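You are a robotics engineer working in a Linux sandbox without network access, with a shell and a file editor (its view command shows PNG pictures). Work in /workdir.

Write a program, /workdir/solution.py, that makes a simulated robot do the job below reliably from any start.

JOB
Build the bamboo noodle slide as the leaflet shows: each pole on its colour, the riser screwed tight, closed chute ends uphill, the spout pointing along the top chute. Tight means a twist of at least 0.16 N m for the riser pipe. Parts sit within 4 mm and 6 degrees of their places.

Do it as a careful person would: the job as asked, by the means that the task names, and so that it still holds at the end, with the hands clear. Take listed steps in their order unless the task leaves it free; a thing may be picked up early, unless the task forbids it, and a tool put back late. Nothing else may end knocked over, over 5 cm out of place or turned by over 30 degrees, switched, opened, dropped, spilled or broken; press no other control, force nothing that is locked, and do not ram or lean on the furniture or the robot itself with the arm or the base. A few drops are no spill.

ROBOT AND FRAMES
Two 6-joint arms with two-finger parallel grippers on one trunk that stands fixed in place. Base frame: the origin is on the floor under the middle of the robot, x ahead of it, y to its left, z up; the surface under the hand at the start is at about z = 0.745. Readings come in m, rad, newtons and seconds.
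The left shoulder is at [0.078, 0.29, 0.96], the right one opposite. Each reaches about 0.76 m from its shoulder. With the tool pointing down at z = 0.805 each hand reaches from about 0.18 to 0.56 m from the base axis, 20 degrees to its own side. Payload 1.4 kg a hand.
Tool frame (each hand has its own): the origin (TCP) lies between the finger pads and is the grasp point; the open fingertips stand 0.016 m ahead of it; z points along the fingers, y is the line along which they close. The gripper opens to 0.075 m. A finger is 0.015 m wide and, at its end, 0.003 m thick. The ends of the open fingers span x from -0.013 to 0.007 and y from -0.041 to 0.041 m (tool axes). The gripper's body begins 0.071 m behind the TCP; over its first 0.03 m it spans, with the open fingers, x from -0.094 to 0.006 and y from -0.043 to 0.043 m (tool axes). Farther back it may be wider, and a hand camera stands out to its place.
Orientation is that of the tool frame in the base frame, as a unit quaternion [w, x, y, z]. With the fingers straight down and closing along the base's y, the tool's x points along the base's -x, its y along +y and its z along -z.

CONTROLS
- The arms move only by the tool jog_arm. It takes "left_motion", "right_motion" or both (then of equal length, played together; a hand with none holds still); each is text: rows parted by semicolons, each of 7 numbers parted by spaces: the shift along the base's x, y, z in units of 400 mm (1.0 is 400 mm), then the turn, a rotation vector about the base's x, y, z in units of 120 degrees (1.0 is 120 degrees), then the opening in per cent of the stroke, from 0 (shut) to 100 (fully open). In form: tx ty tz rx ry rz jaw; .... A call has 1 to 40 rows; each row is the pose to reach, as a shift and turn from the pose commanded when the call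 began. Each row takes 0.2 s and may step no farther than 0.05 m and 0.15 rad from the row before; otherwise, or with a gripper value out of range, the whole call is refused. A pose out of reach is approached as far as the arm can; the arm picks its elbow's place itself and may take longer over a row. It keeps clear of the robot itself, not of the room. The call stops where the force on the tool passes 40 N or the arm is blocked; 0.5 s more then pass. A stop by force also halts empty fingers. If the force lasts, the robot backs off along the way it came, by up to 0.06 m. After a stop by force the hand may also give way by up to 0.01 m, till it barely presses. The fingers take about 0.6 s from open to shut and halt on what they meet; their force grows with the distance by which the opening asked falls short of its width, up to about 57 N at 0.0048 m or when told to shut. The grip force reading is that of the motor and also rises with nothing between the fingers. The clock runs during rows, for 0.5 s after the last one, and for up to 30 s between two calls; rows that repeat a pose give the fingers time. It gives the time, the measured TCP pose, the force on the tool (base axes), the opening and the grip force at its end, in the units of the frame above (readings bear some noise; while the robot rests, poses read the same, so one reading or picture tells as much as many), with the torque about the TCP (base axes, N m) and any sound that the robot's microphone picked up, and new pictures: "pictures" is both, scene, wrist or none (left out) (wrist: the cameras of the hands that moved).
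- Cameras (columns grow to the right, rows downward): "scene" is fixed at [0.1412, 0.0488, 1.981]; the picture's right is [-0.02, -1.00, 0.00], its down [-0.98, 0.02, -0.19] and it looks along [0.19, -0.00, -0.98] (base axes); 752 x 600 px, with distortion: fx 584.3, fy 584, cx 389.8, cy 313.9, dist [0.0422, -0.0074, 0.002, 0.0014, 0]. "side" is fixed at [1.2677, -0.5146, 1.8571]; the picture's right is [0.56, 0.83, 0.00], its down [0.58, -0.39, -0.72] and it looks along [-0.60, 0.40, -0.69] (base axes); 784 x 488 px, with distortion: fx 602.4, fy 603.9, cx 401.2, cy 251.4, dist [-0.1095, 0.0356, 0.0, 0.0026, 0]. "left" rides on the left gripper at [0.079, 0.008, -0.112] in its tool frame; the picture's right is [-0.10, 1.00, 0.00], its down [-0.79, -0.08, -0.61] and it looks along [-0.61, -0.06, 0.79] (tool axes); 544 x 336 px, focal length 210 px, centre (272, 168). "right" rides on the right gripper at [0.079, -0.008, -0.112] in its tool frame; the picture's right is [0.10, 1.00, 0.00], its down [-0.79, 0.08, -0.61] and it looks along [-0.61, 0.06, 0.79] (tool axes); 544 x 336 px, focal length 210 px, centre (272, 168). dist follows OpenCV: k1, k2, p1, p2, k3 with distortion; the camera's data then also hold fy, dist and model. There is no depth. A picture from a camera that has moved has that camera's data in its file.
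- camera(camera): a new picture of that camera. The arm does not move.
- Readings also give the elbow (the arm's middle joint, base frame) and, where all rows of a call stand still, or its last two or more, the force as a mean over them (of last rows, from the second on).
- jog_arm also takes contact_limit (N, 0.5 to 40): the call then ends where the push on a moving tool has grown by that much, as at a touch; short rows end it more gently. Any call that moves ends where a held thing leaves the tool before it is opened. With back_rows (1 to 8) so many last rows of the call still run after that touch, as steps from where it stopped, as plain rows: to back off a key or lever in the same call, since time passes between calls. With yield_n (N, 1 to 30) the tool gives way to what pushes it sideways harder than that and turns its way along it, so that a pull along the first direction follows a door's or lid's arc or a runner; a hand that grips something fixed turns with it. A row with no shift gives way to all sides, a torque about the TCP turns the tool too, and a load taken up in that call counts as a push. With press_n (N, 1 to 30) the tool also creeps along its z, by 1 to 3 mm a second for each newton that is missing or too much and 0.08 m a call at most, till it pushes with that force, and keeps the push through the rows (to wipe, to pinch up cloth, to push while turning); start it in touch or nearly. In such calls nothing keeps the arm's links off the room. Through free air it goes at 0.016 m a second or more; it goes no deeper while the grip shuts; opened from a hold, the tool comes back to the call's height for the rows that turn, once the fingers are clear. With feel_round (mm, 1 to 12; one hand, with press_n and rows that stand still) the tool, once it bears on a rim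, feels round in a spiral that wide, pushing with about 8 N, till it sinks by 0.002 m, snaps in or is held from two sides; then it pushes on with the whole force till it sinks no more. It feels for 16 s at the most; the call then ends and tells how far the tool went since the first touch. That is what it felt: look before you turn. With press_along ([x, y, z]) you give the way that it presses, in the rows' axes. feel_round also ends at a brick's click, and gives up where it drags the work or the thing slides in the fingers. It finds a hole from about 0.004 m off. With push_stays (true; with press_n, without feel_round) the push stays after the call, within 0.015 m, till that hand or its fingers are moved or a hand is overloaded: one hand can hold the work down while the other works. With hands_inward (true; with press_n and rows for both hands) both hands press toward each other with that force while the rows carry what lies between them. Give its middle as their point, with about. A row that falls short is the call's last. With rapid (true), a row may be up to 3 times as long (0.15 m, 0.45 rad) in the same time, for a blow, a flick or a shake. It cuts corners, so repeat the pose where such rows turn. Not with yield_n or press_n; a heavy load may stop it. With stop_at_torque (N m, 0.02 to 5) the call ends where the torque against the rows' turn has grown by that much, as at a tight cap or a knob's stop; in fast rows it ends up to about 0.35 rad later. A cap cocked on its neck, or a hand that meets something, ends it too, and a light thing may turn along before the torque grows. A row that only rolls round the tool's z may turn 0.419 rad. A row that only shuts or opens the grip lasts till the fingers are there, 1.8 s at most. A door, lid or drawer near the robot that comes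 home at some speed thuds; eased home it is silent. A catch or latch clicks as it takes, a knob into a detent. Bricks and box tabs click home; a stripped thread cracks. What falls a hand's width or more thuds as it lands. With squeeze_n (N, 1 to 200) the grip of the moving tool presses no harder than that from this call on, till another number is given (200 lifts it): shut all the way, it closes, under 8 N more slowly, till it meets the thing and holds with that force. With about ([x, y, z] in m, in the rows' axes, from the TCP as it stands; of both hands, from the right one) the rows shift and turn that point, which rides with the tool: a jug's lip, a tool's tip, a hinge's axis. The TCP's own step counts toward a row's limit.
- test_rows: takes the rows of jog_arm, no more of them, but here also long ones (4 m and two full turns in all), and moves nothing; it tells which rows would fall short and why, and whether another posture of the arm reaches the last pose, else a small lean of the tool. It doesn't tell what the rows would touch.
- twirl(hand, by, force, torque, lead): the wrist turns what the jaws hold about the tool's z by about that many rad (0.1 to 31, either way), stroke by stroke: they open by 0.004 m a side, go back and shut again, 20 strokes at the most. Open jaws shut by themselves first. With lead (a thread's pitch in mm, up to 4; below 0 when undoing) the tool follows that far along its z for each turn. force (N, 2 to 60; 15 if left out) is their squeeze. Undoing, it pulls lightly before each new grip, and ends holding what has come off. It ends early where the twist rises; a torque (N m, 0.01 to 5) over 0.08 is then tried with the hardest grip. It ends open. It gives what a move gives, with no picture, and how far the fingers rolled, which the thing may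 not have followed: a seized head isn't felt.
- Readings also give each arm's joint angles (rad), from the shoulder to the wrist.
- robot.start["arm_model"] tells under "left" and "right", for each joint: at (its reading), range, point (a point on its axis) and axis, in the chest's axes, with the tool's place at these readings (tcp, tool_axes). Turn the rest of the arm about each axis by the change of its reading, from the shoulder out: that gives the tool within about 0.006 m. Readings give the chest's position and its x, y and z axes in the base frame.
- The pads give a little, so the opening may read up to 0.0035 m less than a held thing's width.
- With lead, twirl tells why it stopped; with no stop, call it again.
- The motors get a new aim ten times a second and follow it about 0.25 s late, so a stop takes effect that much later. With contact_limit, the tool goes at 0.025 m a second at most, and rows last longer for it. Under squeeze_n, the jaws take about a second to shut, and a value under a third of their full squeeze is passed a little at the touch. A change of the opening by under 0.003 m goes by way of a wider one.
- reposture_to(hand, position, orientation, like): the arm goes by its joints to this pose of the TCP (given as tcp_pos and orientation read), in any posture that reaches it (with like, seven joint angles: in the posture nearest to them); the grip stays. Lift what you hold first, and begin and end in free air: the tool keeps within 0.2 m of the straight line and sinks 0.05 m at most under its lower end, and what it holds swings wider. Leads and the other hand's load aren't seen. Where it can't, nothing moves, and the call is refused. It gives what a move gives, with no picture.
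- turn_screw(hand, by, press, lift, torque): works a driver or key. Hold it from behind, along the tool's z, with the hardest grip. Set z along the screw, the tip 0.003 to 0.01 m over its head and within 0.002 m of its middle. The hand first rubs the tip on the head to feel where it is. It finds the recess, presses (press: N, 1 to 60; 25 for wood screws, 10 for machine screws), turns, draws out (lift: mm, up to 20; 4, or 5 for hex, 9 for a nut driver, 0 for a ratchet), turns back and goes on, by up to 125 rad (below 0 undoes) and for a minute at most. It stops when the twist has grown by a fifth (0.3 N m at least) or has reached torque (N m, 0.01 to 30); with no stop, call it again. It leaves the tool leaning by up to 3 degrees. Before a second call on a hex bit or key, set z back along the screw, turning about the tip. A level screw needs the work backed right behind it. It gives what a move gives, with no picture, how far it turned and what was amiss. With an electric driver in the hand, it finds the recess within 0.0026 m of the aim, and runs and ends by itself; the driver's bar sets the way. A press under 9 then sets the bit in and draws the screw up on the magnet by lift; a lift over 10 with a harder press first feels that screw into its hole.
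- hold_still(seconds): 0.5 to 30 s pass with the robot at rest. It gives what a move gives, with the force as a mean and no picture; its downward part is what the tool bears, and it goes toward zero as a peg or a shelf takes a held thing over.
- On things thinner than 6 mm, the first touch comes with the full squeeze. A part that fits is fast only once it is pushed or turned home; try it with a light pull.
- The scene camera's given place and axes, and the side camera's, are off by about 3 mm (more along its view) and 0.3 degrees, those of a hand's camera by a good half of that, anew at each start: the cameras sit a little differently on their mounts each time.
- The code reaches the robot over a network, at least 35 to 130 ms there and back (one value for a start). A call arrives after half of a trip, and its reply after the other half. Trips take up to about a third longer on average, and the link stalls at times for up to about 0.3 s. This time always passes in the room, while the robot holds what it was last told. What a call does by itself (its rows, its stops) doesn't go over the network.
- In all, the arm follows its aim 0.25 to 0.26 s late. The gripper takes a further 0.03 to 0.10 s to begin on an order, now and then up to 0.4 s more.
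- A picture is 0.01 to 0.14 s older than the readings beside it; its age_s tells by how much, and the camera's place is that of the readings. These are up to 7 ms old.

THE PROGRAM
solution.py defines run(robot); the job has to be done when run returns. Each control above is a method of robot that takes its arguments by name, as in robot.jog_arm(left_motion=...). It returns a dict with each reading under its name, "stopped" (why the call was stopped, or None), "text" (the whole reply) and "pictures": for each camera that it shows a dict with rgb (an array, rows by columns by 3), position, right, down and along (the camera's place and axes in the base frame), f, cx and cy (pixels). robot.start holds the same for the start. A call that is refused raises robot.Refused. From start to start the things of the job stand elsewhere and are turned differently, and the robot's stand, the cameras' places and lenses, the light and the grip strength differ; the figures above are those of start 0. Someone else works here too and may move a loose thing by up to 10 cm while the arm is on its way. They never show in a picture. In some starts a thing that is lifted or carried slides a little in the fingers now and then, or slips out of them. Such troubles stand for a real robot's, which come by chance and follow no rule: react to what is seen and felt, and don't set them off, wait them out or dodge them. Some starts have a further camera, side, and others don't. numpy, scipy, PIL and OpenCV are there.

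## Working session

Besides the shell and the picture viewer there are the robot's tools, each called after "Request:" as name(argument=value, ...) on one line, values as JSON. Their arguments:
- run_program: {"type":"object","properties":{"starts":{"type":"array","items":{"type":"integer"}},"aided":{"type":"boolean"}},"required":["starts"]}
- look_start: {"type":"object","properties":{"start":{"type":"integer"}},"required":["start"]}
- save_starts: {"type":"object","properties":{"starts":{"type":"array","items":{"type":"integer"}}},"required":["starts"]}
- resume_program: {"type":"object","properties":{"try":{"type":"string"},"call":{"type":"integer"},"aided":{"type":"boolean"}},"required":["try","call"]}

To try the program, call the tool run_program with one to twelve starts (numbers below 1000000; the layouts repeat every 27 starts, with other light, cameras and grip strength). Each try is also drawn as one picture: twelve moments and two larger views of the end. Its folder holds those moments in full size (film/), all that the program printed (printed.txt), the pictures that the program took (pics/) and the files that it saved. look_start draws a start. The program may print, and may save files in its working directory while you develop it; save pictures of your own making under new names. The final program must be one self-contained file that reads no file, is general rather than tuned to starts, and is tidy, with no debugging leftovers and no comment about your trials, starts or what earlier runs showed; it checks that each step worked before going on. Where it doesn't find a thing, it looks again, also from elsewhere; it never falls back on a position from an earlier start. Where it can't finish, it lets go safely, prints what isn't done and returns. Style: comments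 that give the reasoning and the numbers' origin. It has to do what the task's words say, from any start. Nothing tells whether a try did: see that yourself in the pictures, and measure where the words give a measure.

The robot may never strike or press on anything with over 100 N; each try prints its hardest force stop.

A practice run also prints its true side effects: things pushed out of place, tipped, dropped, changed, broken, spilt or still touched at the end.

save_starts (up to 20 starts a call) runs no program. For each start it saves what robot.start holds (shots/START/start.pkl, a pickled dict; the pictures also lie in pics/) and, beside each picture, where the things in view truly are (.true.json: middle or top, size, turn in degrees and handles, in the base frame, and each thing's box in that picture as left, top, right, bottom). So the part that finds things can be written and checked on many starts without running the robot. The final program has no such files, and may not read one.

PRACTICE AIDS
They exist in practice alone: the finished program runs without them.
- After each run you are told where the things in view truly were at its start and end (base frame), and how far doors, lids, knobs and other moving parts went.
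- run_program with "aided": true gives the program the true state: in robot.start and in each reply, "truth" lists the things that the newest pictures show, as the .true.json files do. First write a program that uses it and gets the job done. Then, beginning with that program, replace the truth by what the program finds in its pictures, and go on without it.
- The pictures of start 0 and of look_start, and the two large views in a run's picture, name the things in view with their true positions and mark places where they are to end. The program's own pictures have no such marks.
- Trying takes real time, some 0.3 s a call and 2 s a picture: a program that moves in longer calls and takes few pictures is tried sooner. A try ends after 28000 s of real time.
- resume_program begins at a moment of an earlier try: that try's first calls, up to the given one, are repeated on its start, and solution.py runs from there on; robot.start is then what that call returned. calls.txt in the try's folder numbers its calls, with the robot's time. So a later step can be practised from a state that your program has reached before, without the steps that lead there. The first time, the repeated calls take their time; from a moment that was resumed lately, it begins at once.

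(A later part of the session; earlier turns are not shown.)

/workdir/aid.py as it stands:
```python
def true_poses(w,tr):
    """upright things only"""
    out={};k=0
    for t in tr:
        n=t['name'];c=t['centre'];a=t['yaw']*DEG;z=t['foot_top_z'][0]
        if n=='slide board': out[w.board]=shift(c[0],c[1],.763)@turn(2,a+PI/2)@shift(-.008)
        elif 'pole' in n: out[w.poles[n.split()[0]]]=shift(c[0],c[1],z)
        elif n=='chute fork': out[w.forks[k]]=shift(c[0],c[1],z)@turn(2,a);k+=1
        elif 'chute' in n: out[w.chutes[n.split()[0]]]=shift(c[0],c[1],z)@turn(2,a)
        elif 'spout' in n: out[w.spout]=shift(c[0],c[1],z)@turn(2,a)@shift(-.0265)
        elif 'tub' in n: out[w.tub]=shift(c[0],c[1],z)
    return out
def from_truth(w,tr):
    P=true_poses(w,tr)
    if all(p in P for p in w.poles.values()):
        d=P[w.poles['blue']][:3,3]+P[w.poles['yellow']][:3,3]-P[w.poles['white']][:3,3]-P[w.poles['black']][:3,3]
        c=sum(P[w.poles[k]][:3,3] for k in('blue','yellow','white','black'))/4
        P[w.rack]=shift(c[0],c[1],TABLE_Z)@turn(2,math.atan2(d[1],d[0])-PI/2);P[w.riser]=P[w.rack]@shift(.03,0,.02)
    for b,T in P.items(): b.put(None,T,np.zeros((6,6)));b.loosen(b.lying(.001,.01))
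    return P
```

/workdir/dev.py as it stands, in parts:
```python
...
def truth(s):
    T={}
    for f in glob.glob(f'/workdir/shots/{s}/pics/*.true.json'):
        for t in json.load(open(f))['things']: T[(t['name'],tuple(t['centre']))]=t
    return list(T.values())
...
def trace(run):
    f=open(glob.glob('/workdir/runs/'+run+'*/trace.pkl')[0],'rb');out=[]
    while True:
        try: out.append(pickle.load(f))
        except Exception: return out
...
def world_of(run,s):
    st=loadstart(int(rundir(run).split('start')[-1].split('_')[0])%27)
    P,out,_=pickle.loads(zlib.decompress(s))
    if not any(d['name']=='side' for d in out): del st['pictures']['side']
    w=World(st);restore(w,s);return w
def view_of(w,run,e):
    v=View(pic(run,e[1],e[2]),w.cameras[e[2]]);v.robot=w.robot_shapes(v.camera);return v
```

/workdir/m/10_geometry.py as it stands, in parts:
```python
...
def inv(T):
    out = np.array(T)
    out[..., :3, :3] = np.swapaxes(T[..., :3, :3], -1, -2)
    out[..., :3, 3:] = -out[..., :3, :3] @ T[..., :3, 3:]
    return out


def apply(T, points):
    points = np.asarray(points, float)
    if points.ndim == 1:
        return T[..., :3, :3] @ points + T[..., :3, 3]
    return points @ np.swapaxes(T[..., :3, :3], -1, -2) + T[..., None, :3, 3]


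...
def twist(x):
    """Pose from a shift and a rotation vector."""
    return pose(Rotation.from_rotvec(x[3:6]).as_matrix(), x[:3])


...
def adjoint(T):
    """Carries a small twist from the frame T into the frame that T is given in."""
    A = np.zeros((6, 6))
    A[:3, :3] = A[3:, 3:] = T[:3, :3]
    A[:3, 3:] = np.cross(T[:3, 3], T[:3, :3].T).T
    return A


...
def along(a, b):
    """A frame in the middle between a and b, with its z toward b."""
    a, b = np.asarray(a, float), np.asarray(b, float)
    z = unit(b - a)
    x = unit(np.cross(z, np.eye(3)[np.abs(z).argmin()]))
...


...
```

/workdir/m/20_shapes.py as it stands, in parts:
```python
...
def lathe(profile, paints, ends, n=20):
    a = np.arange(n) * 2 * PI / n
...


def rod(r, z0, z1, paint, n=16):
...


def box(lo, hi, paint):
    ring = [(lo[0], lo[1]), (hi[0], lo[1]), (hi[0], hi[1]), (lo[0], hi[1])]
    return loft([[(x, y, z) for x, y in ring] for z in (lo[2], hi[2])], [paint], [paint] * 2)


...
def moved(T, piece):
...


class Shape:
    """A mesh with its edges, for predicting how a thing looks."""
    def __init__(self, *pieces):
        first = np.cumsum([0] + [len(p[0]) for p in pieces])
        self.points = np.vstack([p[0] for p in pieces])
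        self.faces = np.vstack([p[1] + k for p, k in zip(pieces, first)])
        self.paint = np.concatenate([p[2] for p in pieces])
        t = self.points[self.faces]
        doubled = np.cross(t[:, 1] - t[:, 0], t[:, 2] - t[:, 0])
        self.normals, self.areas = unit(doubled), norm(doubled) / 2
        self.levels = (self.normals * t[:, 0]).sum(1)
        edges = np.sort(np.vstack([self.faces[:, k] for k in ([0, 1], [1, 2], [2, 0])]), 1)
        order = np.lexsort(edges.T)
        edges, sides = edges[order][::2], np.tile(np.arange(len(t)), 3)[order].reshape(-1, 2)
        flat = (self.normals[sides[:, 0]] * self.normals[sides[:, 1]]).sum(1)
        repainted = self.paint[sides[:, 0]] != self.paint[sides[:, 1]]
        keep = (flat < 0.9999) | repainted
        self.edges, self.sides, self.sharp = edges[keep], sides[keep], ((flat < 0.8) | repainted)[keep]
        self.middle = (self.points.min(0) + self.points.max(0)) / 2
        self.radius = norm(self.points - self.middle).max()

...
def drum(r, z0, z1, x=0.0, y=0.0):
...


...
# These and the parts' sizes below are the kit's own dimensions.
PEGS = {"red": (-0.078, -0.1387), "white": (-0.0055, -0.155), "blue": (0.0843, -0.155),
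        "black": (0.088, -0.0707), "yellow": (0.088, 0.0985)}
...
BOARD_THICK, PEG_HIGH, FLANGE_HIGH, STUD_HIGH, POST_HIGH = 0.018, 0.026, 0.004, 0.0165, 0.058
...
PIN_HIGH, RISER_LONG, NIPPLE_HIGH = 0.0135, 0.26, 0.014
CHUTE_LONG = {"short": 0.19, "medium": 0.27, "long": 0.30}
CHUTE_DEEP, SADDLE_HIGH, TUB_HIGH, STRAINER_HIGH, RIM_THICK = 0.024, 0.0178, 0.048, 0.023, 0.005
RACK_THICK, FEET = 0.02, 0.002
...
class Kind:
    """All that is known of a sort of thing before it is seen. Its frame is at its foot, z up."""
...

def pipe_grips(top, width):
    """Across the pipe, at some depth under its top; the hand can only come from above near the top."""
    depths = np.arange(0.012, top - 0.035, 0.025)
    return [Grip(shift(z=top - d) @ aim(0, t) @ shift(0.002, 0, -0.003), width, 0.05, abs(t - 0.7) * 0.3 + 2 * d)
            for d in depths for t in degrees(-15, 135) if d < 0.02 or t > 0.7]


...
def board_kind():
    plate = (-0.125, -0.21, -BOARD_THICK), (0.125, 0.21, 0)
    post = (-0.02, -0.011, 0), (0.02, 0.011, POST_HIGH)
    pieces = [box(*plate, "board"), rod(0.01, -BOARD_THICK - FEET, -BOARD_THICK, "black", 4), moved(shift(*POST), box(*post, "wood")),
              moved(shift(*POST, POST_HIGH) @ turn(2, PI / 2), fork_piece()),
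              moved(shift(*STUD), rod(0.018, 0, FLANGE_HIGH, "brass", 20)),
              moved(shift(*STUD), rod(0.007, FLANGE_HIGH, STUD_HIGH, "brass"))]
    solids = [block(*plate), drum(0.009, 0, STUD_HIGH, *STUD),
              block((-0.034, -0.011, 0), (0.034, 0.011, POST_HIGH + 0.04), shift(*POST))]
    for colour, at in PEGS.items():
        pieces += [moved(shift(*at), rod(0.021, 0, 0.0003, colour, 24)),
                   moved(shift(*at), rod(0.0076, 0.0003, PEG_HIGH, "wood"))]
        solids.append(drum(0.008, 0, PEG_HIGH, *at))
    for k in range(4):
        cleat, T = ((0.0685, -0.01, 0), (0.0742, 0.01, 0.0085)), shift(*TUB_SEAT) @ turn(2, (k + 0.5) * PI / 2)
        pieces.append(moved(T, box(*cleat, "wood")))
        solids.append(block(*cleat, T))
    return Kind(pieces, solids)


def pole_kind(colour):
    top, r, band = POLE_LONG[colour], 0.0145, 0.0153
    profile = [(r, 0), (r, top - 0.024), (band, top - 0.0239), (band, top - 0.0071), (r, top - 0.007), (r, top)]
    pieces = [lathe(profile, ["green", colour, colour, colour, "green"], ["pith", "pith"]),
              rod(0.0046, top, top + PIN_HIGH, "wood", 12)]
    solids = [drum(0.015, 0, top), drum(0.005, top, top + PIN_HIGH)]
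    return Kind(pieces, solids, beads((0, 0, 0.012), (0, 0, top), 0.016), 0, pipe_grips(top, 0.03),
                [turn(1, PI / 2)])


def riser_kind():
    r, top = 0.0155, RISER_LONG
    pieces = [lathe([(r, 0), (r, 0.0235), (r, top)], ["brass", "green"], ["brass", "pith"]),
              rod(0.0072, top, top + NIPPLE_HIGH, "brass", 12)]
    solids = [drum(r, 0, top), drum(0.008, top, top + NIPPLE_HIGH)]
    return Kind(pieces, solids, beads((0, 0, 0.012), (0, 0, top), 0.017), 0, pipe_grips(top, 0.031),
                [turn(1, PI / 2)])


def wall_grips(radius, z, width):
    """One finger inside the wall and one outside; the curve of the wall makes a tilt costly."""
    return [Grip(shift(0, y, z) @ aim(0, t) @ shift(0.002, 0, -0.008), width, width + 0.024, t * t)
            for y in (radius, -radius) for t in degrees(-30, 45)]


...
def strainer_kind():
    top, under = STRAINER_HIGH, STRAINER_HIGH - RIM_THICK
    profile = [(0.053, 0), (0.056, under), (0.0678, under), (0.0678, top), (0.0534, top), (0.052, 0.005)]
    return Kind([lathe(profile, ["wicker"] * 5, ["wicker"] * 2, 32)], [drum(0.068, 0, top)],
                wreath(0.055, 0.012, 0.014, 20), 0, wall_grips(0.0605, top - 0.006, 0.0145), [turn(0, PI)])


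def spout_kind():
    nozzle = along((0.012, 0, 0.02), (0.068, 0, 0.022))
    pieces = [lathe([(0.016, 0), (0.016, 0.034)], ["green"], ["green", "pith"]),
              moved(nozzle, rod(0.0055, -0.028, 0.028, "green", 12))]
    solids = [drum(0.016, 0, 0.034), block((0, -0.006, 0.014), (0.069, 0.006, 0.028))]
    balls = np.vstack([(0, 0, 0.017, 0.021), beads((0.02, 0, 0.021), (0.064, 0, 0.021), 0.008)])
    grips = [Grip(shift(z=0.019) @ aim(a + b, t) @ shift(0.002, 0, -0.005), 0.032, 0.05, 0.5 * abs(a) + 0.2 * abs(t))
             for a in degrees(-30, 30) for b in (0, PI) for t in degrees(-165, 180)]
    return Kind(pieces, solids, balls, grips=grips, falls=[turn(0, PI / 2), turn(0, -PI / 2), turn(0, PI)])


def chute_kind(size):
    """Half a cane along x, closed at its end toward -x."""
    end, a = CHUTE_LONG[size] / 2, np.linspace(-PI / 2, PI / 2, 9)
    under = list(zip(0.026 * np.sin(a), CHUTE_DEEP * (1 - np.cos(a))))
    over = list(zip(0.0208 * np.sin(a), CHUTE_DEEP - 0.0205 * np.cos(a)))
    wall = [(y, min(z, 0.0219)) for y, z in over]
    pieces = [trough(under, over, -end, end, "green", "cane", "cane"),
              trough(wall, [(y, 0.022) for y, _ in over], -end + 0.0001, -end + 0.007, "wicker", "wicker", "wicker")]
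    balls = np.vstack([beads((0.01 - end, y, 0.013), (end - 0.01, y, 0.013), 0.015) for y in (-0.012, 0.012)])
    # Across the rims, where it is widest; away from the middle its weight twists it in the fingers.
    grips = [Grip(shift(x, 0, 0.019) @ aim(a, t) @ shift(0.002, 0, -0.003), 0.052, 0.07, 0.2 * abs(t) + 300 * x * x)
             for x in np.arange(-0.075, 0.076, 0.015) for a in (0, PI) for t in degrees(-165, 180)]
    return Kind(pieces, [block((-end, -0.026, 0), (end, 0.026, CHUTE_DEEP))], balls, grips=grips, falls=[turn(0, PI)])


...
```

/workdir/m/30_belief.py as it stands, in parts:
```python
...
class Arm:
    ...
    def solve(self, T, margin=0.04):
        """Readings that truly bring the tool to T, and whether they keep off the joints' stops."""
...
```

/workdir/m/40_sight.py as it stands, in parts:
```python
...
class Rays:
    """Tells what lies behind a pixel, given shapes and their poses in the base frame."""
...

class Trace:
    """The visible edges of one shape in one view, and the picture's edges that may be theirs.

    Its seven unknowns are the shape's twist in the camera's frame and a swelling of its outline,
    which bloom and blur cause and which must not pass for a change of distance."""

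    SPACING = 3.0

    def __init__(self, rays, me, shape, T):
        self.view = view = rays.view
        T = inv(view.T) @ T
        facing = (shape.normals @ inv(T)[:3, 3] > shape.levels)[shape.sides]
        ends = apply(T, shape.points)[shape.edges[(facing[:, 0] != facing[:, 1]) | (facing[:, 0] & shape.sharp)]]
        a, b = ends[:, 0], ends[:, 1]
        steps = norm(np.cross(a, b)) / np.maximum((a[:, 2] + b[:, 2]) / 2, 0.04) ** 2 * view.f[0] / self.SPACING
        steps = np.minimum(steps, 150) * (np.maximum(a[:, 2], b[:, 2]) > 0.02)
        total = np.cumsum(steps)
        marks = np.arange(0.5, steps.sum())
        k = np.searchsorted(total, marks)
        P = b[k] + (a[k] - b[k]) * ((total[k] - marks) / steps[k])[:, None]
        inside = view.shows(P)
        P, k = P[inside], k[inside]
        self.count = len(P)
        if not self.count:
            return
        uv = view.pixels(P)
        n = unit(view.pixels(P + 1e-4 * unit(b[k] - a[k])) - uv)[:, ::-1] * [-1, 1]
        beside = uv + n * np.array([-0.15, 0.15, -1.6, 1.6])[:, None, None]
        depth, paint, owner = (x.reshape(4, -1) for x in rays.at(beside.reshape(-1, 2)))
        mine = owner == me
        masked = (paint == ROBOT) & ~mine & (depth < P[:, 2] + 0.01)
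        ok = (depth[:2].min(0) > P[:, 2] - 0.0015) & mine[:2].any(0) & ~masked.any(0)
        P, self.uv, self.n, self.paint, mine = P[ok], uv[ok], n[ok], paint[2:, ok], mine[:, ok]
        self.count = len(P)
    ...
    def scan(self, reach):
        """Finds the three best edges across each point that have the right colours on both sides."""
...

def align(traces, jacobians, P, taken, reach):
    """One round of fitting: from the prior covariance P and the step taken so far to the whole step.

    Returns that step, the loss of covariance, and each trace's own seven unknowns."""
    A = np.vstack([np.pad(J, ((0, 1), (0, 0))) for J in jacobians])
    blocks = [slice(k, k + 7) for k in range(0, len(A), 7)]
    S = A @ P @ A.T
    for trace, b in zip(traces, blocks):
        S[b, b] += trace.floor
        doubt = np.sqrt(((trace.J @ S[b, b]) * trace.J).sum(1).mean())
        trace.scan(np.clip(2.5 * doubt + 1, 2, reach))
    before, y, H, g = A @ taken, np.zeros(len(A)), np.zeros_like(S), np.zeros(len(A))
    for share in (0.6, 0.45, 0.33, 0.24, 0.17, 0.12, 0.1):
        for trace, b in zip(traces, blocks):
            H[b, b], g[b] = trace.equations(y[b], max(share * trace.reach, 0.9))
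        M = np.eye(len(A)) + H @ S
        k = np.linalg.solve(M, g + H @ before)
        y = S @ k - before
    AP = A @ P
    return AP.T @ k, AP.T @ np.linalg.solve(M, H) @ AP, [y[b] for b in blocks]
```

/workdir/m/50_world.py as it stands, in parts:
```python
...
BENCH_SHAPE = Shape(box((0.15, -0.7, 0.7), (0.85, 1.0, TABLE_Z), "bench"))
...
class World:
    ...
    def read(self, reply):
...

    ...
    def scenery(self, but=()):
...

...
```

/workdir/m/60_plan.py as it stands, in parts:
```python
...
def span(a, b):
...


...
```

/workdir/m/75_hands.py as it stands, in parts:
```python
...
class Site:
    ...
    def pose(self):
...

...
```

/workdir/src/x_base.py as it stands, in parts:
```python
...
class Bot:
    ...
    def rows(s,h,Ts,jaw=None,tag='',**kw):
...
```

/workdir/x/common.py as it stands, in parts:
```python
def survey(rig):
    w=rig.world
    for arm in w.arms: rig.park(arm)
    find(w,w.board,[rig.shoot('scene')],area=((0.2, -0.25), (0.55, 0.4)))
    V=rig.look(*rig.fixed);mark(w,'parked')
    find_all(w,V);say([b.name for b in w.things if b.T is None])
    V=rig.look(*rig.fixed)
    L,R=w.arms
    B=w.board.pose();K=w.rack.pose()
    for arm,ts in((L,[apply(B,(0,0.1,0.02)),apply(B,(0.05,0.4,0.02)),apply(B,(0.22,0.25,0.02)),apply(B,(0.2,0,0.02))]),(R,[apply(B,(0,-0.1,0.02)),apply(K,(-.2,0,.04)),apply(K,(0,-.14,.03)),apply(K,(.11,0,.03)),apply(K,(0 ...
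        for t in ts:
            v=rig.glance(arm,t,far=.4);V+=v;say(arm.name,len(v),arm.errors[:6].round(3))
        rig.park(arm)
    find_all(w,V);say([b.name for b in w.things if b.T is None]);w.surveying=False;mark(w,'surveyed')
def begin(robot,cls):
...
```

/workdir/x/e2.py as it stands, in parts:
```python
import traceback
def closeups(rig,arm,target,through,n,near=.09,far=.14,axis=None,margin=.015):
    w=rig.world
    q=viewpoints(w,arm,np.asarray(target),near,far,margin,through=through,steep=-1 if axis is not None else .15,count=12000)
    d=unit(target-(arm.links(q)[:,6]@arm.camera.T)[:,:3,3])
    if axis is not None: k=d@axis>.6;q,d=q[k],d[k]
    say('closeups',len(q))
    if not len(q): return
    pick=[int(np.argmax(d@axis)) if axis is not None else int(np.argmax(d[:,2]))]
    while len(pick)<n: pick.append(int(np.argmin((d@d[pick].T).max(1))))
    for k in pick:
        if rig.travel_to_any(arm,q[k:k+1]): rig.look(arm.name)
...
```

View /workdir/v/m.png

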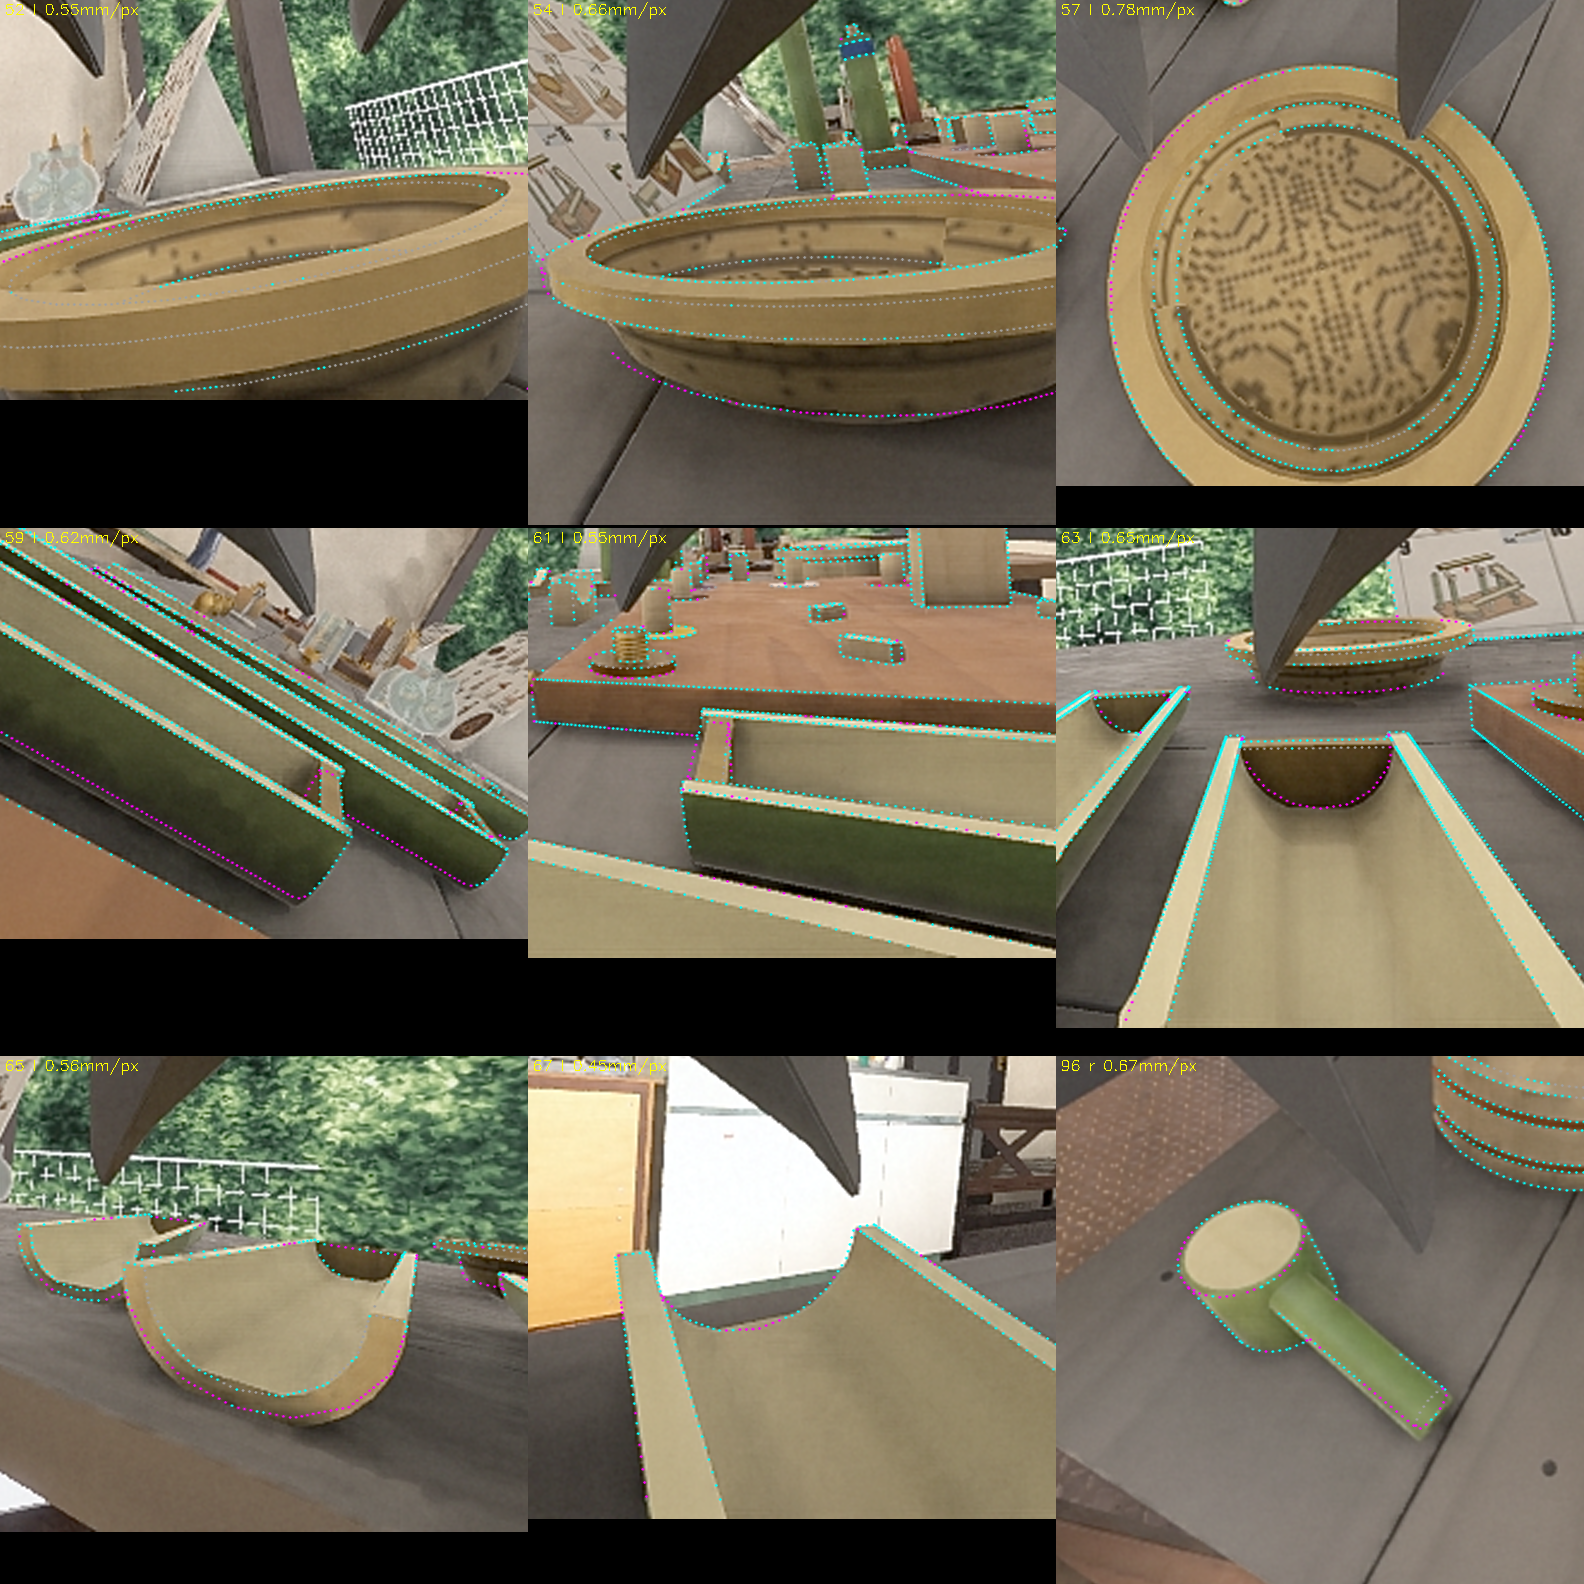

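```bash
cd /workdir; python3 - <<'E'
exec(open('dev.py').read())
seen=set()
for t in truth(0):
    if t['name'] not in seen: seen.add(t['name']);print({k:v for k,v in t.items() if k!='box'})
E
cat bundle.py | head -50
```

```text
{'name': 'slide board', 'centre': [0.337, 0.154, 0.803], 'size': [0.42, 0.266, 0.116], 'yaw': -89.0, 'tilt': 0, 'foot_top_z': [0.745, 0.861]}
{'name': 'medium chute', 'centre': [0.321, 0.507, 0.757], 'size': [0.27, 0.052, 0.024], 'yaw': -180.0, 'tilt': 0, 'foot_top_z': [0.745, 0.769]}
{'name': 'short chute', 'centre': [0.284, 0.43, 0.757], 'size': [0.19, 0.052, 0.024], 'yaw': 180.0, 'tilt': 0, 'foot_top_z': [0.745, 0.769]}
{'name': 'long chute', 'centre': [0.385, 0.608, 0.757], 'size': [0.3, 0.052, 0.024], 'yaw': -167.0, 'tilt': 0, 'foot_top_z': [0.745, 0.769]}
{'name': 'red banded pole', 'centre': [0.471, -0.193, 0.808], 'size': [0.03, 0.03, 0.086], 'yaw': -92.0, 'tilt': 0, 'foot_top_z': [0.765, 0.851]}
{'name': 'chute fork', 'centre': [0.517, 0.091, 0.765], 'size': [0.022, 0.068, 0.04], 'yaw': -1.0, 'tilt': 0, 'foot_top_z': [0.745, 0.785]}
{'name': 'blue banded pole', 'centre': [0.473, -0.133, 0.836], 'size': [0.03, 0.03, 0.143], 'yaw': -92.0, 'tilt': 0, 'foot_top_z': [0.765, 0.908]}
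{'name': 'white banded pole', 'centre': [0.47, -0.253, 0.831], 'size': [0.03, 0.03, 0.132], 'yaw': -92.0, 'tilt': 0, 'foot_top_z': [0.765, 0.897]}
{'name': 'yellow banded pole', 'centre': [0.533, -0.135, 0.87], 'size': [0.03, 0.03, 0.209], 'yaw': -92.0, 'tilt': 0, 'foot_top_z': [0.765, 0.974]}
{'name': 'black banded pole', 'centre': [0.53, -0.254, 0.859], 'size': [0.03, 0.03, 0.189], 'yaw': -92.0, 'tilt': 0, 'foot_top_z': [0.765, 0.954]}
{'name': 'bamboo spout', 'centre': [0.258, -0.317, 0.762], 'size': [0.085, 0.032, 0.034], 'yaw': -11.0, 'tilt': 0, 'foot_top_z': [0.745, 0.779]}
{'name': 'wooden tub', 'centre': [0.271, -0.165, 0.769], 'size': [0.132, 0.132, 0.048], 'yaw': -93.0, 'tilt': 0, 'foot_top_z': [0.745, 0.793]}
def bundle(build,par,free,views,Rs=(4,3,2,2),sig=.003,quiet=False):
    """views: dicts v(View),T(cam pose in world),prior (sp,sr) or None=fixed,info; build(par,info)->[(shape,Tworld,use)]"""
    par=dict(par);n=len(free)
    for R in Rs:
        cache={}
        def built(p,key,info):
            k=(key,info.get('key'))
            if k not in cache: cache[k]=build(p,info)
            return cache[k]
        data=[]
        for w in views:
            v=w['v'];B=built(par,None,w);Ci=inv(w['T']);rel=[(sh,Ci@T) for sh,T,_ in B];S=Sight(rel);JJ=[];rr=[];WW=[];w['O']=[]
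            for i,(sh,T) in enumerate(rel):
                if not B[i][2]: continue
                o=outline(v,sh,T,S,i)
                if len(o['uv'])==0: continue
                d,wt=match(v,o,R);w['O'].append(o)
                if w.get('mask') is not None: wt=wt*(v.look(o['uv'],w['mask'])<.01)
                if callable(B[i][2]): wt=wt*B[i][2](o)
                P=apply(T,o['P']);g=np.c_[o['n']*v.f/P[:,2:],-(o['n']*v.f*P[:,:2]).sum(1)/P[:,2]**2];Jp=np.zeros((len(P),n))
                E=sh.E[o['e']]
                for k,name in enumerate(free):
                    s2,T2,_=built({**par,name:par[name]+1e-4},name,w)[i]
                    Jp[:,k]=(g*(apply(Ci@T2,s2.V[E[:,0]]*(1-o['t'])+s2.V[E[:,1]]*o['t'])-P)).sum(1)/1e-4
                JJ.append(np.c_[g,np.cross(P,g),Jp]);rr.append(d);WW.append(wt)
            if JJ: data.append((w,np.vstack(JJ),np.concatenate(rr),np.concatenate(WW)))
        xs=[np.zeros(6+n) for _ in data]
        for it in range(5):
            Hs=np.eye(n)/sig**2;gs=np.zeros(n);keep=[]
            for (w,J,r,W),x in zip(data,xs):
                ww=W/(1+((r-J@x)/(R/5))**2);H=J.T@(J*ww[:,None]);g=J.T@(ww*r);pr=w.get('prior') or (1e-7,1e-7)
                A=np.linalg.inv(H[:6,:6]+np.diag([pr[0]**-2]*3+[pr[1]**-2]*3));Hs+=H[6:,6:]-H[6:,:6]@A@H[:6,6:];gs+=g[6:]-H[6:,:6]@A@g[:6];keep.append((A,H,g));w['H']=H[:6,:6]
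            dp=np.linalg.solve(Hs,gs) if n else np.zeros(0)
            xs=[np.r_[A@(g[:6]-H[:6,6:]@dp),dp] for A,H,g in keep]
        for (w,J,r,W),x in zip(data,xs):
            w['T']=w['T']@inv(twist(x[:6]));e=np.abs(r-J@x)[W>.3];w['res']=np.median(e) if len(e) else 9;w['inl']=(e<.7).mean() if len(e) else 0;w['n']=len(e)
        for k,name in enumerate(free): par[name]+=dp[k]
    if not quiet:
        sd=np.sqrt(np.diag(np.linalg.inv(Hs))) if n else []
        print(' '.join(f'{k}={par[k]*1e3:.2f}({s*1e3:.2f})' for k,s in zip(free,sd)))
        print('res',np.median([w.get('res',9) for w in views]),'inl',np.median([w.get('inl',0) for w in views]))
    return par
def sheet(ims,cols,out='v/m.png'):
    h=max(i.shape[0] for i in ims);w=max(i.shape[1] for i in ims);W=np.zeros((h*((len(ims)+cols-1)//cols),w*cols,3),np.uint8)
    for k,i in enumerate(ims): W[k//cols*h:k//cols*h+i.shape[0],k%cols*w:k%cols*w+i.shape[1]]=i
    cv2.imwrite(out,W)
def bright(im,g=.65): return (255*(im/255.)**g).astype(np.uint8)
```

```bash
cd /workdir; cp -r m m_bak1; python3 - <<'E'
s=open('m/20_shapes.py').read()
def rep(a,b):
    global s
    assert s.count(a)==1,(a,s.count(a))
    s=s.replace(a,b)
rep('''def box(lo, hi, paint):''','''def dowel(r, z0, z1, chamfer, paint):
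    return lathe([(r, z0), (r, z1 - chamfer), (r - chamfer, z1)], [paint] * 2, [paint] * 2, 16)


def box(lo, hi, paint):''')
rep('rod(0.007, FLANGE_HIGH, STUD_HIGH, "brass")','dowel(0.0074, FLANGE_HIGH, STUD_HIGH, 0.0008, "brass")')
rep('rod(0.0076, 0.0003, PEG_HIGH, "wood")','dowel(0.0086, 0.0003, PEG_HIGH, 0.0015, "wood")')
rep('solids.append(drum(0.008, 0, PEG_HIGH, *at))','solids.append(drum(0.009, 0, PEG_HIGH, *at))')
rep('''    profile = [(r, 0), (r, top - 0.024), (band, top - 0.0239), (band, top - 0.0071), (r, top - 0.007), (r, top)]
    pieces = [lathe(profile, ["green", colour, colour, colour, "green"], ["pith", "pith"]),
              rod(0.0046, top, top + PIN_HIGH, "wood", 12)]''','''    low, high = top - 0.024, top - 0.007
    profile = [(0.0090, 0.02), (0.0090, 0.0016), (0.0105, 0), (r, 0), (r, low), (band, low), (band, high), (r, high), (r, top), (0.0137, top)]
    pieces = [lathe(profile, ["any", "any", "green", "green", colour, colour, colour, "green", "green"], ["any", "pith"]),
              dowel(0.0048, top, top + PIN_HIGH, 0.0012, "wood")]''')
rep('''[lathe([(r, 0), (r, 0.0235), (r, top)], ["brass", "green"], ["brass", "pith"]),
              rod(0.0072, top, top + NIPPLE_HIGH, "brass", 12)]''','''[lathe([(0.0081, 0.012), (0.0081, 0.0016), (0.0097, 0), (0.0160, 0), (0.0160, 0.0235), (r, 0.0235), (r, top)], ["any", "any", "brass", "brass", "brass", "green"], ["any", "green"]),
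              dowel(0.0072, top, top + NIPPLE_HIGH, 0.0012, "brass")]''')
rep('''    profile = [(0.053, 0), (0.056, under), (0.0678, under), (0.0678, top), (0.0534, top), (0.052, 0.005)]
    return Kind([lathe(profile, ["wicker"] * 5, ["wicker"] * 2, 32)]''','''    profile = [(0.0500, 0), (0.0560, under), (0.0678, under), (0.0678, top), (0.0562, top), (0.0470, 0.004)]
    return Kind([lathe(profile, ["wicker"] * 5, ["wicker"] * 2, 32)]''')
rep('0.048, 0.023, 0.005','0.048, 0.0235, 0.008')
rep('''    nozzle = along((0.012, 0, 0.02), (0.068, 0, 0.022))
    pieces = [lathe([(0.016, 0), (0.016, 0.034)], ["green"], ["green", "pith"]),
              moved(nozzle, rod(0.0055, -0.028, 0.028, "green", 12))]''','''    root, tip = (0.012, 0, 0.023), (0.068, 0, 0.018)
    half = math.dist(root, tip) / 2
    pieces = [lathe([(0.0075, 0.014), (0.0075, 0.0013), (0.0088, 0), (0.016, 0), (0.016, 0.034), (0.0148, 0.034)], ["any", "any"] + ["green"] * 3, ["any", "pith"]),
              moved(along(root, tip), rod(0.0055, -half, half, "green", 12))]''')
rep('''CHUTE_DEEP * (1 - np.cos(a))))''','''CHUTE_DEEP - 0.0255 * np.cos(a)))''')
rep('''        self.normals, self.areas = unit''','''        self.normals, self.areas = unit''')
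open('m/20_shapes.py','w').write(s)
E
cat > lit.py <<'E'
"""python3 lit.py [write]: fits the float literals of the shapes to the recorded looks"""
exec(open('dev.py').read())
import re,inspect
src=open('m/40_sight.py').read();a=src.index('class Trace');t=src[a:src.index('def align')]
t=t.replace("ends = apply(T, shape.points)[shape.edges[(facing[:, 0] != facing[:, 1]) | (facing[:, 0] & shape.sharp)]]","E=shape.edges[(facing[:, 0] != facing[:, 1]) | (facing[:, 0] & shape.sharp)];ends=apply(T, shape.points)[E]")
t=t.replace("P, k = P[inside], k[inside]","sh=((total[k] - marks) / steps[k])[inside];P, k = P[inside], k[inside]")
t=t.replace("        self.count = len(P)\n        if not self.count:\n            return\n        # A crease","        self.count = len(P);self.E=E[k][ok];self.sh=sh[ok];self.TT=T\n        if not self.count:\n            return\n        # A crease")
exec(t)
S=open('m/20_shapes.py').read();lo=S.index('PEGS = {')
def kinds(text):
    g=dict(globals());exec(text,g)
    class K:
        def __init__(s,pieces,*a,**k): s.points=np.vstack([p[0] for p in pieces]);s.pieces=pieces
    g['Kind']=K;g['pipe_grips']=g['wall_grips']=lambda *a:[];g['degrees']=lambda *a:[]
    d={n:g[n+'_kind']() for n in('board','rack','leaflet','riser','tub','strainer','spout','fork')}
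    d.update({c+' pole':g['pole_kind'](c) for c in PEGS});d.update({c+' chute':g['chute_kind'](c) for c in CHUTE_LONG});return d
groups={}
for m in re.finditer(r'\d\.\d+',S):
    if m.start()<lo: continue
    f=S.rfind('\ndef ',0,m.start());key=(S[f+5:S.index('(',f)] if f>lo else 'g%d'%m.start(),m.group());groups.setdefault(key,[]).append(m.span())
def text(vals,fmt='%.7f'):
    out=S
    for (a,b),v in sorted([(sp,v) for k,v in vals.items() for sp in groups[k]],reverse=True): out=out[:a]+(fmt%v)+out[b:]
    return out
vals={k:float(k[1]) for k in groups};K0=kinds(S);D={}
for k in groups:
    K=kinds(text({k:vals[k]+1e-5}));d={n:(K[n].points-K0[n].points)/1e-5 for n in K if np.abs(K[n].points-K0[n].points).max()>1e-9}
    if d and k[1] not in('0.0003','0.0001','0.01','0.035','0.5','0.002'): D[k]=d
keys=list(D);N=len(keys);print(N,'params',flush=True)
RUNS=[('011_start0',0,999),('011_start10',0,999),('008_start1',0,99),('008_start15',0,99),('008_start4',0,99)]
V=[]
for run,a,b in RUNS:
    L=[e for e in trace(run) if e[0]=='look' and a<=e[1]<=b and e[2] in('left','right')]
    m=[e for e in trace(run) if e[0]=='mark' and e[2] in('surveyed','closeups')][-1];ref=world_of(run,m[3]);ref.belief.P=None
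    for e in L:
        w=world_of(run,e[4]);v=view_of(w,run,e);early=e[1]<=m[1]
        if early: B=[((run,i),b.name,b.pose()) for i,b in enumerate(ref.things) if b.T is not None]
        else: B=[((run,e[1],i),b.name,b.pose()) for i,b in enumerate(w.things) if b.parent in w.arms]
        v.camera=type('C',(),dict(grey=v.camera.grey));v.rgb=v.rgb.astype(np.uint8)
        if B: V.append((run,e[1],v,B,early,[]if early else w.scenery([b for b in w.things if b.parent in w.arms])))
print(len(V),'views',flush=True)
pose_of={k:T for _,_,_,B,_,_ in V for k,_,T in B};ids={k:N+6*i for i,k in enumerate(pose_of)};n=N+6*len(ids);x=np.zeros(n);vx={}
prior=np.r_[np.full(N,.0015),np.concatenate([[.003,.003,.0003,.002,.002,.02] if len(k)==2 else [.002]*3+[.02]*3 for k in ids])]
for reach in(4,3,2,2):
    K=kinds(text({k:vals[k]+x[i] for i,k in enumerate(keys)}));SH={n_:Shape(*k.pieces) for n_,k in K.items()}
    H=np.diag(prior**-2.);g=-x*prior**-2.;keep=[];good=tot=0
    for run,c,v,B,early,rest in V:
        y0=vx.setdefault((run,c),np.zeros(7));T0=v.T;v.T=T0@inv(twist(y0[:6]));u8=v.rgb;v.rgb=u8.astype(np.float32)
        sh=[(SH[nm],pose_of[k]@twist(x[ids[k]:ids[k]+6])) for k,nm,_ in B];rays=Rays(v,sh+rest+v.robot+[(BENCH_SHAPE,np.eye(4))]);rows=[]
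        for i,(k,nm,_) in enumerate(B):
            if nm=='leaflet': continue
            t=Trace(rays,i,*sh[i])
            if t.count<8: continue
            t.scan(reach);J=np.zeros((t.count,n+7));J[:,n:]=t.J;J[:,ids[k]:ids[k]+6]=t.J[:,:6]@adjoint(t.TT);gl=t.J[:,:3]@t.TT[:3,:3]
            for j,kk in enumerate(keys):
                if nm in D[kk]: d=D[kk][nm];J[:,j]=((d[t.E[:,0]]*t.sh[:,None]+d[t.E[:,1]]*(1-t.sh[:,None]))*gl).sum(1)
            rows.append((J,t.offset,t.score,np.where(t.telling,1,.5)))
        v.T=T0;v.rgb=u8
        if not rows: continue
        J,off,sc,wt=(np.concatenate(z) for z in zip(*rows));used=np.flatnonzero(np.abs(J).sum(0));J=J[:,used];pv=np.array([.001]*3+[.005]*3+[.2])**-2.
        y=np.zeros(7);Jv=J[:,-7:]
        for blur in(reach*.5,reach*.35,max(.7,reach*.25)):
            pull=sc/(1+((off-(Jv@y)[:,None])/blur)**2)**2;r=(pull*off).sum(1)/(pull.sum(1)+1e-9);W=pull.max(1)*wt
            y=np.linalg.solve((Jv.T*W)@Jv+np.diag(pv),(Jv.T*W)@r-pv*y0*([1]*6+[0]))
        good+=(np.minimum(2.5*sc,1)*np.exp(-((off-(Jv@y)[:,None])/.8)**2)).max(1).sum();tot+=len(r)
        h=(J.T*W)@J;gg=(J.T*W)@r;A=np.linalg.inv(h[-7:,-7:]+np.diag(pv));gv=gg[-7:]-pv*y0*([1]*6+[0]);u=used[:-7]
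        H[np.ix_(u,u)]+=h[:-7,:-7]-h[:-7,-7:]@A@h[-7:,:-7];g[u]+=gg[:-7]-h[:-7,-7:]@A@gv;keep.append((y0,A,gv,h[-7:,:-7],u))
    d=np.linalg.solve(H,g);x+=d
    for y0,A,gv,h,u in keep: y0+=A@(gv-h@d[u])
    print('good',round(good/tot,3),'swell',np.median([y[6] for y in vx.values()]).round(2),flush=True)
sd=np.sqrt(np.diag(np.linalg.inv(H)))
for i,k in enumerate(keys):
    a=groups[k][0][0];print('%-14s %6.1f -> %6.2f (%.2f) %s'%(k[0],vals[k]*1e3,(vals[k]+x[i])*1e3,sd[i]*1e3,S[a-14:a] .replace('\n',' ') if k[0][0]=='g' else ''))
pickle.dump(text({k:vals[k]+x[i] for i,k in enumerate(keys)},'%.4f'),open('/tmp/lit.pkl','wb'))
E
time python3 lit.py
```

```text
114 params
125 views
good 0.619 swell -0.01
good 0.665 swell -0.0
good 0.678 swell 0.01
good 0.684 swell 0.02
g5965            78.0 ->  77.95 (0.09) S = {"red": (-
g5973           138.7 -> 138.43 (0.09) d": (-0.078, -
g5993             5.5 ->   5.36 (0.08) ), "white": (-
g6002           155.0 -> 155.18 (0.07) ": (-0.0055, -
g6019            84.3 ->  84.10 (0.09) 55), "blue": (
g6028           155.0 -> 155.08 (0.08) e": (0.0843, -
g6054            88.0 ->  88.24 (0.08)     "black": (
g6062            70.7 ->  70.56 (0.08) ck": (0.088, -
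g6082            88.0 ->  88.14 (0.07) ), "yellow": (
g6089            98.5 ->  98.20 (0.08) low": (0.088, 
g6122            88.0 ->  88.11 (0.08) SEAT, POST = (
g6129           184.5 -> 184.11 (0.08) OST = (0.088, 
g6140            52.0 ->  51.78 (0.09) 8, 0.1845), (-
g6147           108.0 -> 108.10 (0.09) 45), (-0.052, 
g6157            78.0 ->  77.88 (0.07) 52, 0.108), (-
g6164             0.8 ->   0.70 (0.09) 08), (-0.078, 
g6231            18.0 ->  16.81 (0.09) , POST_HIGH = 
g6238            26.0 ->  26.23 (0.04) HIGH = 0.018, 
g6245             4.0 ->   4.26 (0.06) 0.018, 0.026, 
g6252            16.5 ->  16.27 (0.05) 0.026, 0.004, 
g6260            58.0 ->  56.86 (0.07) .004, 0.0165, 
g6286            72.5 ->  73.04 (0.09) ONG = {"red": 
g6303           118.5 -> 118.91 (0.10) 725, "white": 
g6319           129.5 -> 129.79 (0.10) 1185, "blue": 
g6336           175.5 -> 175.62 (0.14) 295, "black": 
g6354           195.5 -> 196.01 (0.14) 55, "yellow": 
g6398            13.5 ->  13.01 (0.05) NIPPLE_HIGH = 
g6406           260.0 -> 261.07 (0.18) IGH = 0.0135, 
g6412            14.0 ->  14.14 (0.11) 0.0135, 0.26, 
g6441           190.0 -> 189.78 (0.22) G = {"short": 
g6457           270.0 -> 269.19 (0.25) 19, "medium": 
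g6471           300.0 -> 299.47 (0.33) 0.27, "long": 
g6539            24.0 ->  23.44 (0.15) , RIM_THICK = 
g6546            17.8 ->  17.84 (0.05) HICK = 0.024, 
g6554            48.0 ->  47.71 (0.12) .024, 0.0178, 
g6561            23.5 ->  25.24 (0.15) .0178, 0.048, 
g6569             8.0 ->   8.26 (0.09) .048, 0.0235, 
g6594            20.0 ->  19.38 (0.07) THICK, FEET = 
fork_piece       11.5 ->  11.47 (0.05) 
fork_piece       23.2 ->  23.21 (0.10) 
fork_piece       27.4 ->  27.41 (0.13) 
fork_piece       28.9 ->  28.88 (0.04) 
fork_piece       40.0 ->  39.93 (0.05) 
fork_piece       34.0 ->  34.04 (0.02) 
fork_piece       11.0 ->  11.12 (0.02) 
board_kind      125.0 -> 124.61 (0.06) 
board_kind      210.0 -> 209.87 (0.07) 
board_kind       20.0 ->  19.91 (0.04) 
board_kind       11.0 ->  10.72 (0.08) 
board_kind       18.0 ->  18.08 (0.04) 
board_kind        7.4 ->   7.45 (0.04) 
board_kind        0.8 ->   0.64 (0.05) 
board_kind       21.0 ->  21.01 (0.02) 
board_kind        8.6 ->   8.53 (0.02) 
board_kind        1.5 ->   1.41 (0.05) 
board_kind       68.5 ->  68.44 (0.09) 
board_kind       74.2 ->  73.83 (0.08) 
board_kind        8.5 ->   8.24 (0.07) 
pole_kind        14.5 ->  14.64 (0.02) 
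pole_kind        15.3 ->  15.30 (0.03) 
pole_kind        24.0 ->  24.07 (0.03) 
pole_kind         7.0 ->   7.21 (0.02) 
pole_kind         9.0 ->   8.73 (0.08) 
pole_kind        20.0 ->  20.32 (1.35) 
pole_kind         1.6 ->   1.04 (0.17) 
pole_kind        10.5 ->   9.73 (0.07) 
pole_kind        13.7 ->  14.49 (0.03) 
pole_kind         4.8 ->   4.95 (0.02) 
pole_kind         1.2 ->   0.89 (0.06) 
riser_kind       15.5 ->  15.42 (0.03) 
riser_kind        8.1 ->   8.08 (0.11) 
riser_kind       12.0 ->  12.70 (0.47) 
riser_kind        1.6 ->   1.19 (0.27) 
riser_kind        9.7 ->   9.17 (0.08) 
riser_kind       16.0 ->  16.18 (0.09) 
riser_kind       23.5 ->  23.72 (0.15) 
riser_kind        7.2 ->   6.93 (0.05) 
riser_kind        1.2 ->   0.84 (0.16) 
tub_kind         10.8 ->  10.95 (0.13) 
tub_kind         14.8 ->  15.02 (0.12) 
tub_kind         33.3 ->  33.48 (0.11) 
tub_kind         37.3 ->  37.40 (0.12) 
tub_kind         64.4 ->  64.73 (0.05) 
tub_kind         60.5 ->  60.83 (0.06) 
tub_kind          5.5 ->   6.17 (0.25) 
strainer_kind    50.0 ->  48.89 (0.24) 
strainer_kind    56.0 ->  56.85 (0.69) 
strainer_kind    67.8 ->  67.27 (0.07) 
strainer_kind    56.2 ->  55.91 (0.07) 
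strainer_kind    47.0 ->  47.44 (0.12) 
strainer_kind     4.0 ->   4.47 (0.21) 
spout_kind       12.0 ->  12.05 (1.49) 
spout_kind       23.0 ->  23.34 (0.27) 
spout_kind       68.0 ->  68.15 (0.27) 
spout_kind       18.0 ->  16.41 (0.37) 
spout_kind        7.5 ->   7.42 (0.07) 
spout_kind       14.0 ->  14.26 (0.69) 
spout_kind        1.3 ->   1.11 (0.18) 
spout_kind        8.8 ->   8.41 (0.07) 
spout_kind       16.0 ->  15.98 (0.05) 
spout_kind       34.0 ->  34.11 (0.09) 
spout_kind       14.8 ->  14.75 (0.07) 
spout_kind        5.5 ->   5.91 (0.07) 
chute_kind       26.0 ->  26.27 (0.03) 
chute_kind       25.5 ->  25.76 (0.10) 
chute_kind       20.8 ->  20.85 (0.03) 
chute_kind       20.5 ->  20.20 (0.14) 
chute_kind       21.9 ->  22.66 (0.21) 
chute_kind       22.0 ->  22.58 (0.16) 
chute_kind        7.0 ->   7.21 (0.12) 
rack_kind        54.0 ->  53.85 (0.09) 
rack_kind        84.0 ->  83.91 (0.06) 
leaflet_kind    210.0 -> 210.00 (1.50) 
leaflet_kind    297.0 -> 297.00 (1.50) 
real	0m38.196s
user	0m58.851s
sys	0m0.645s
```

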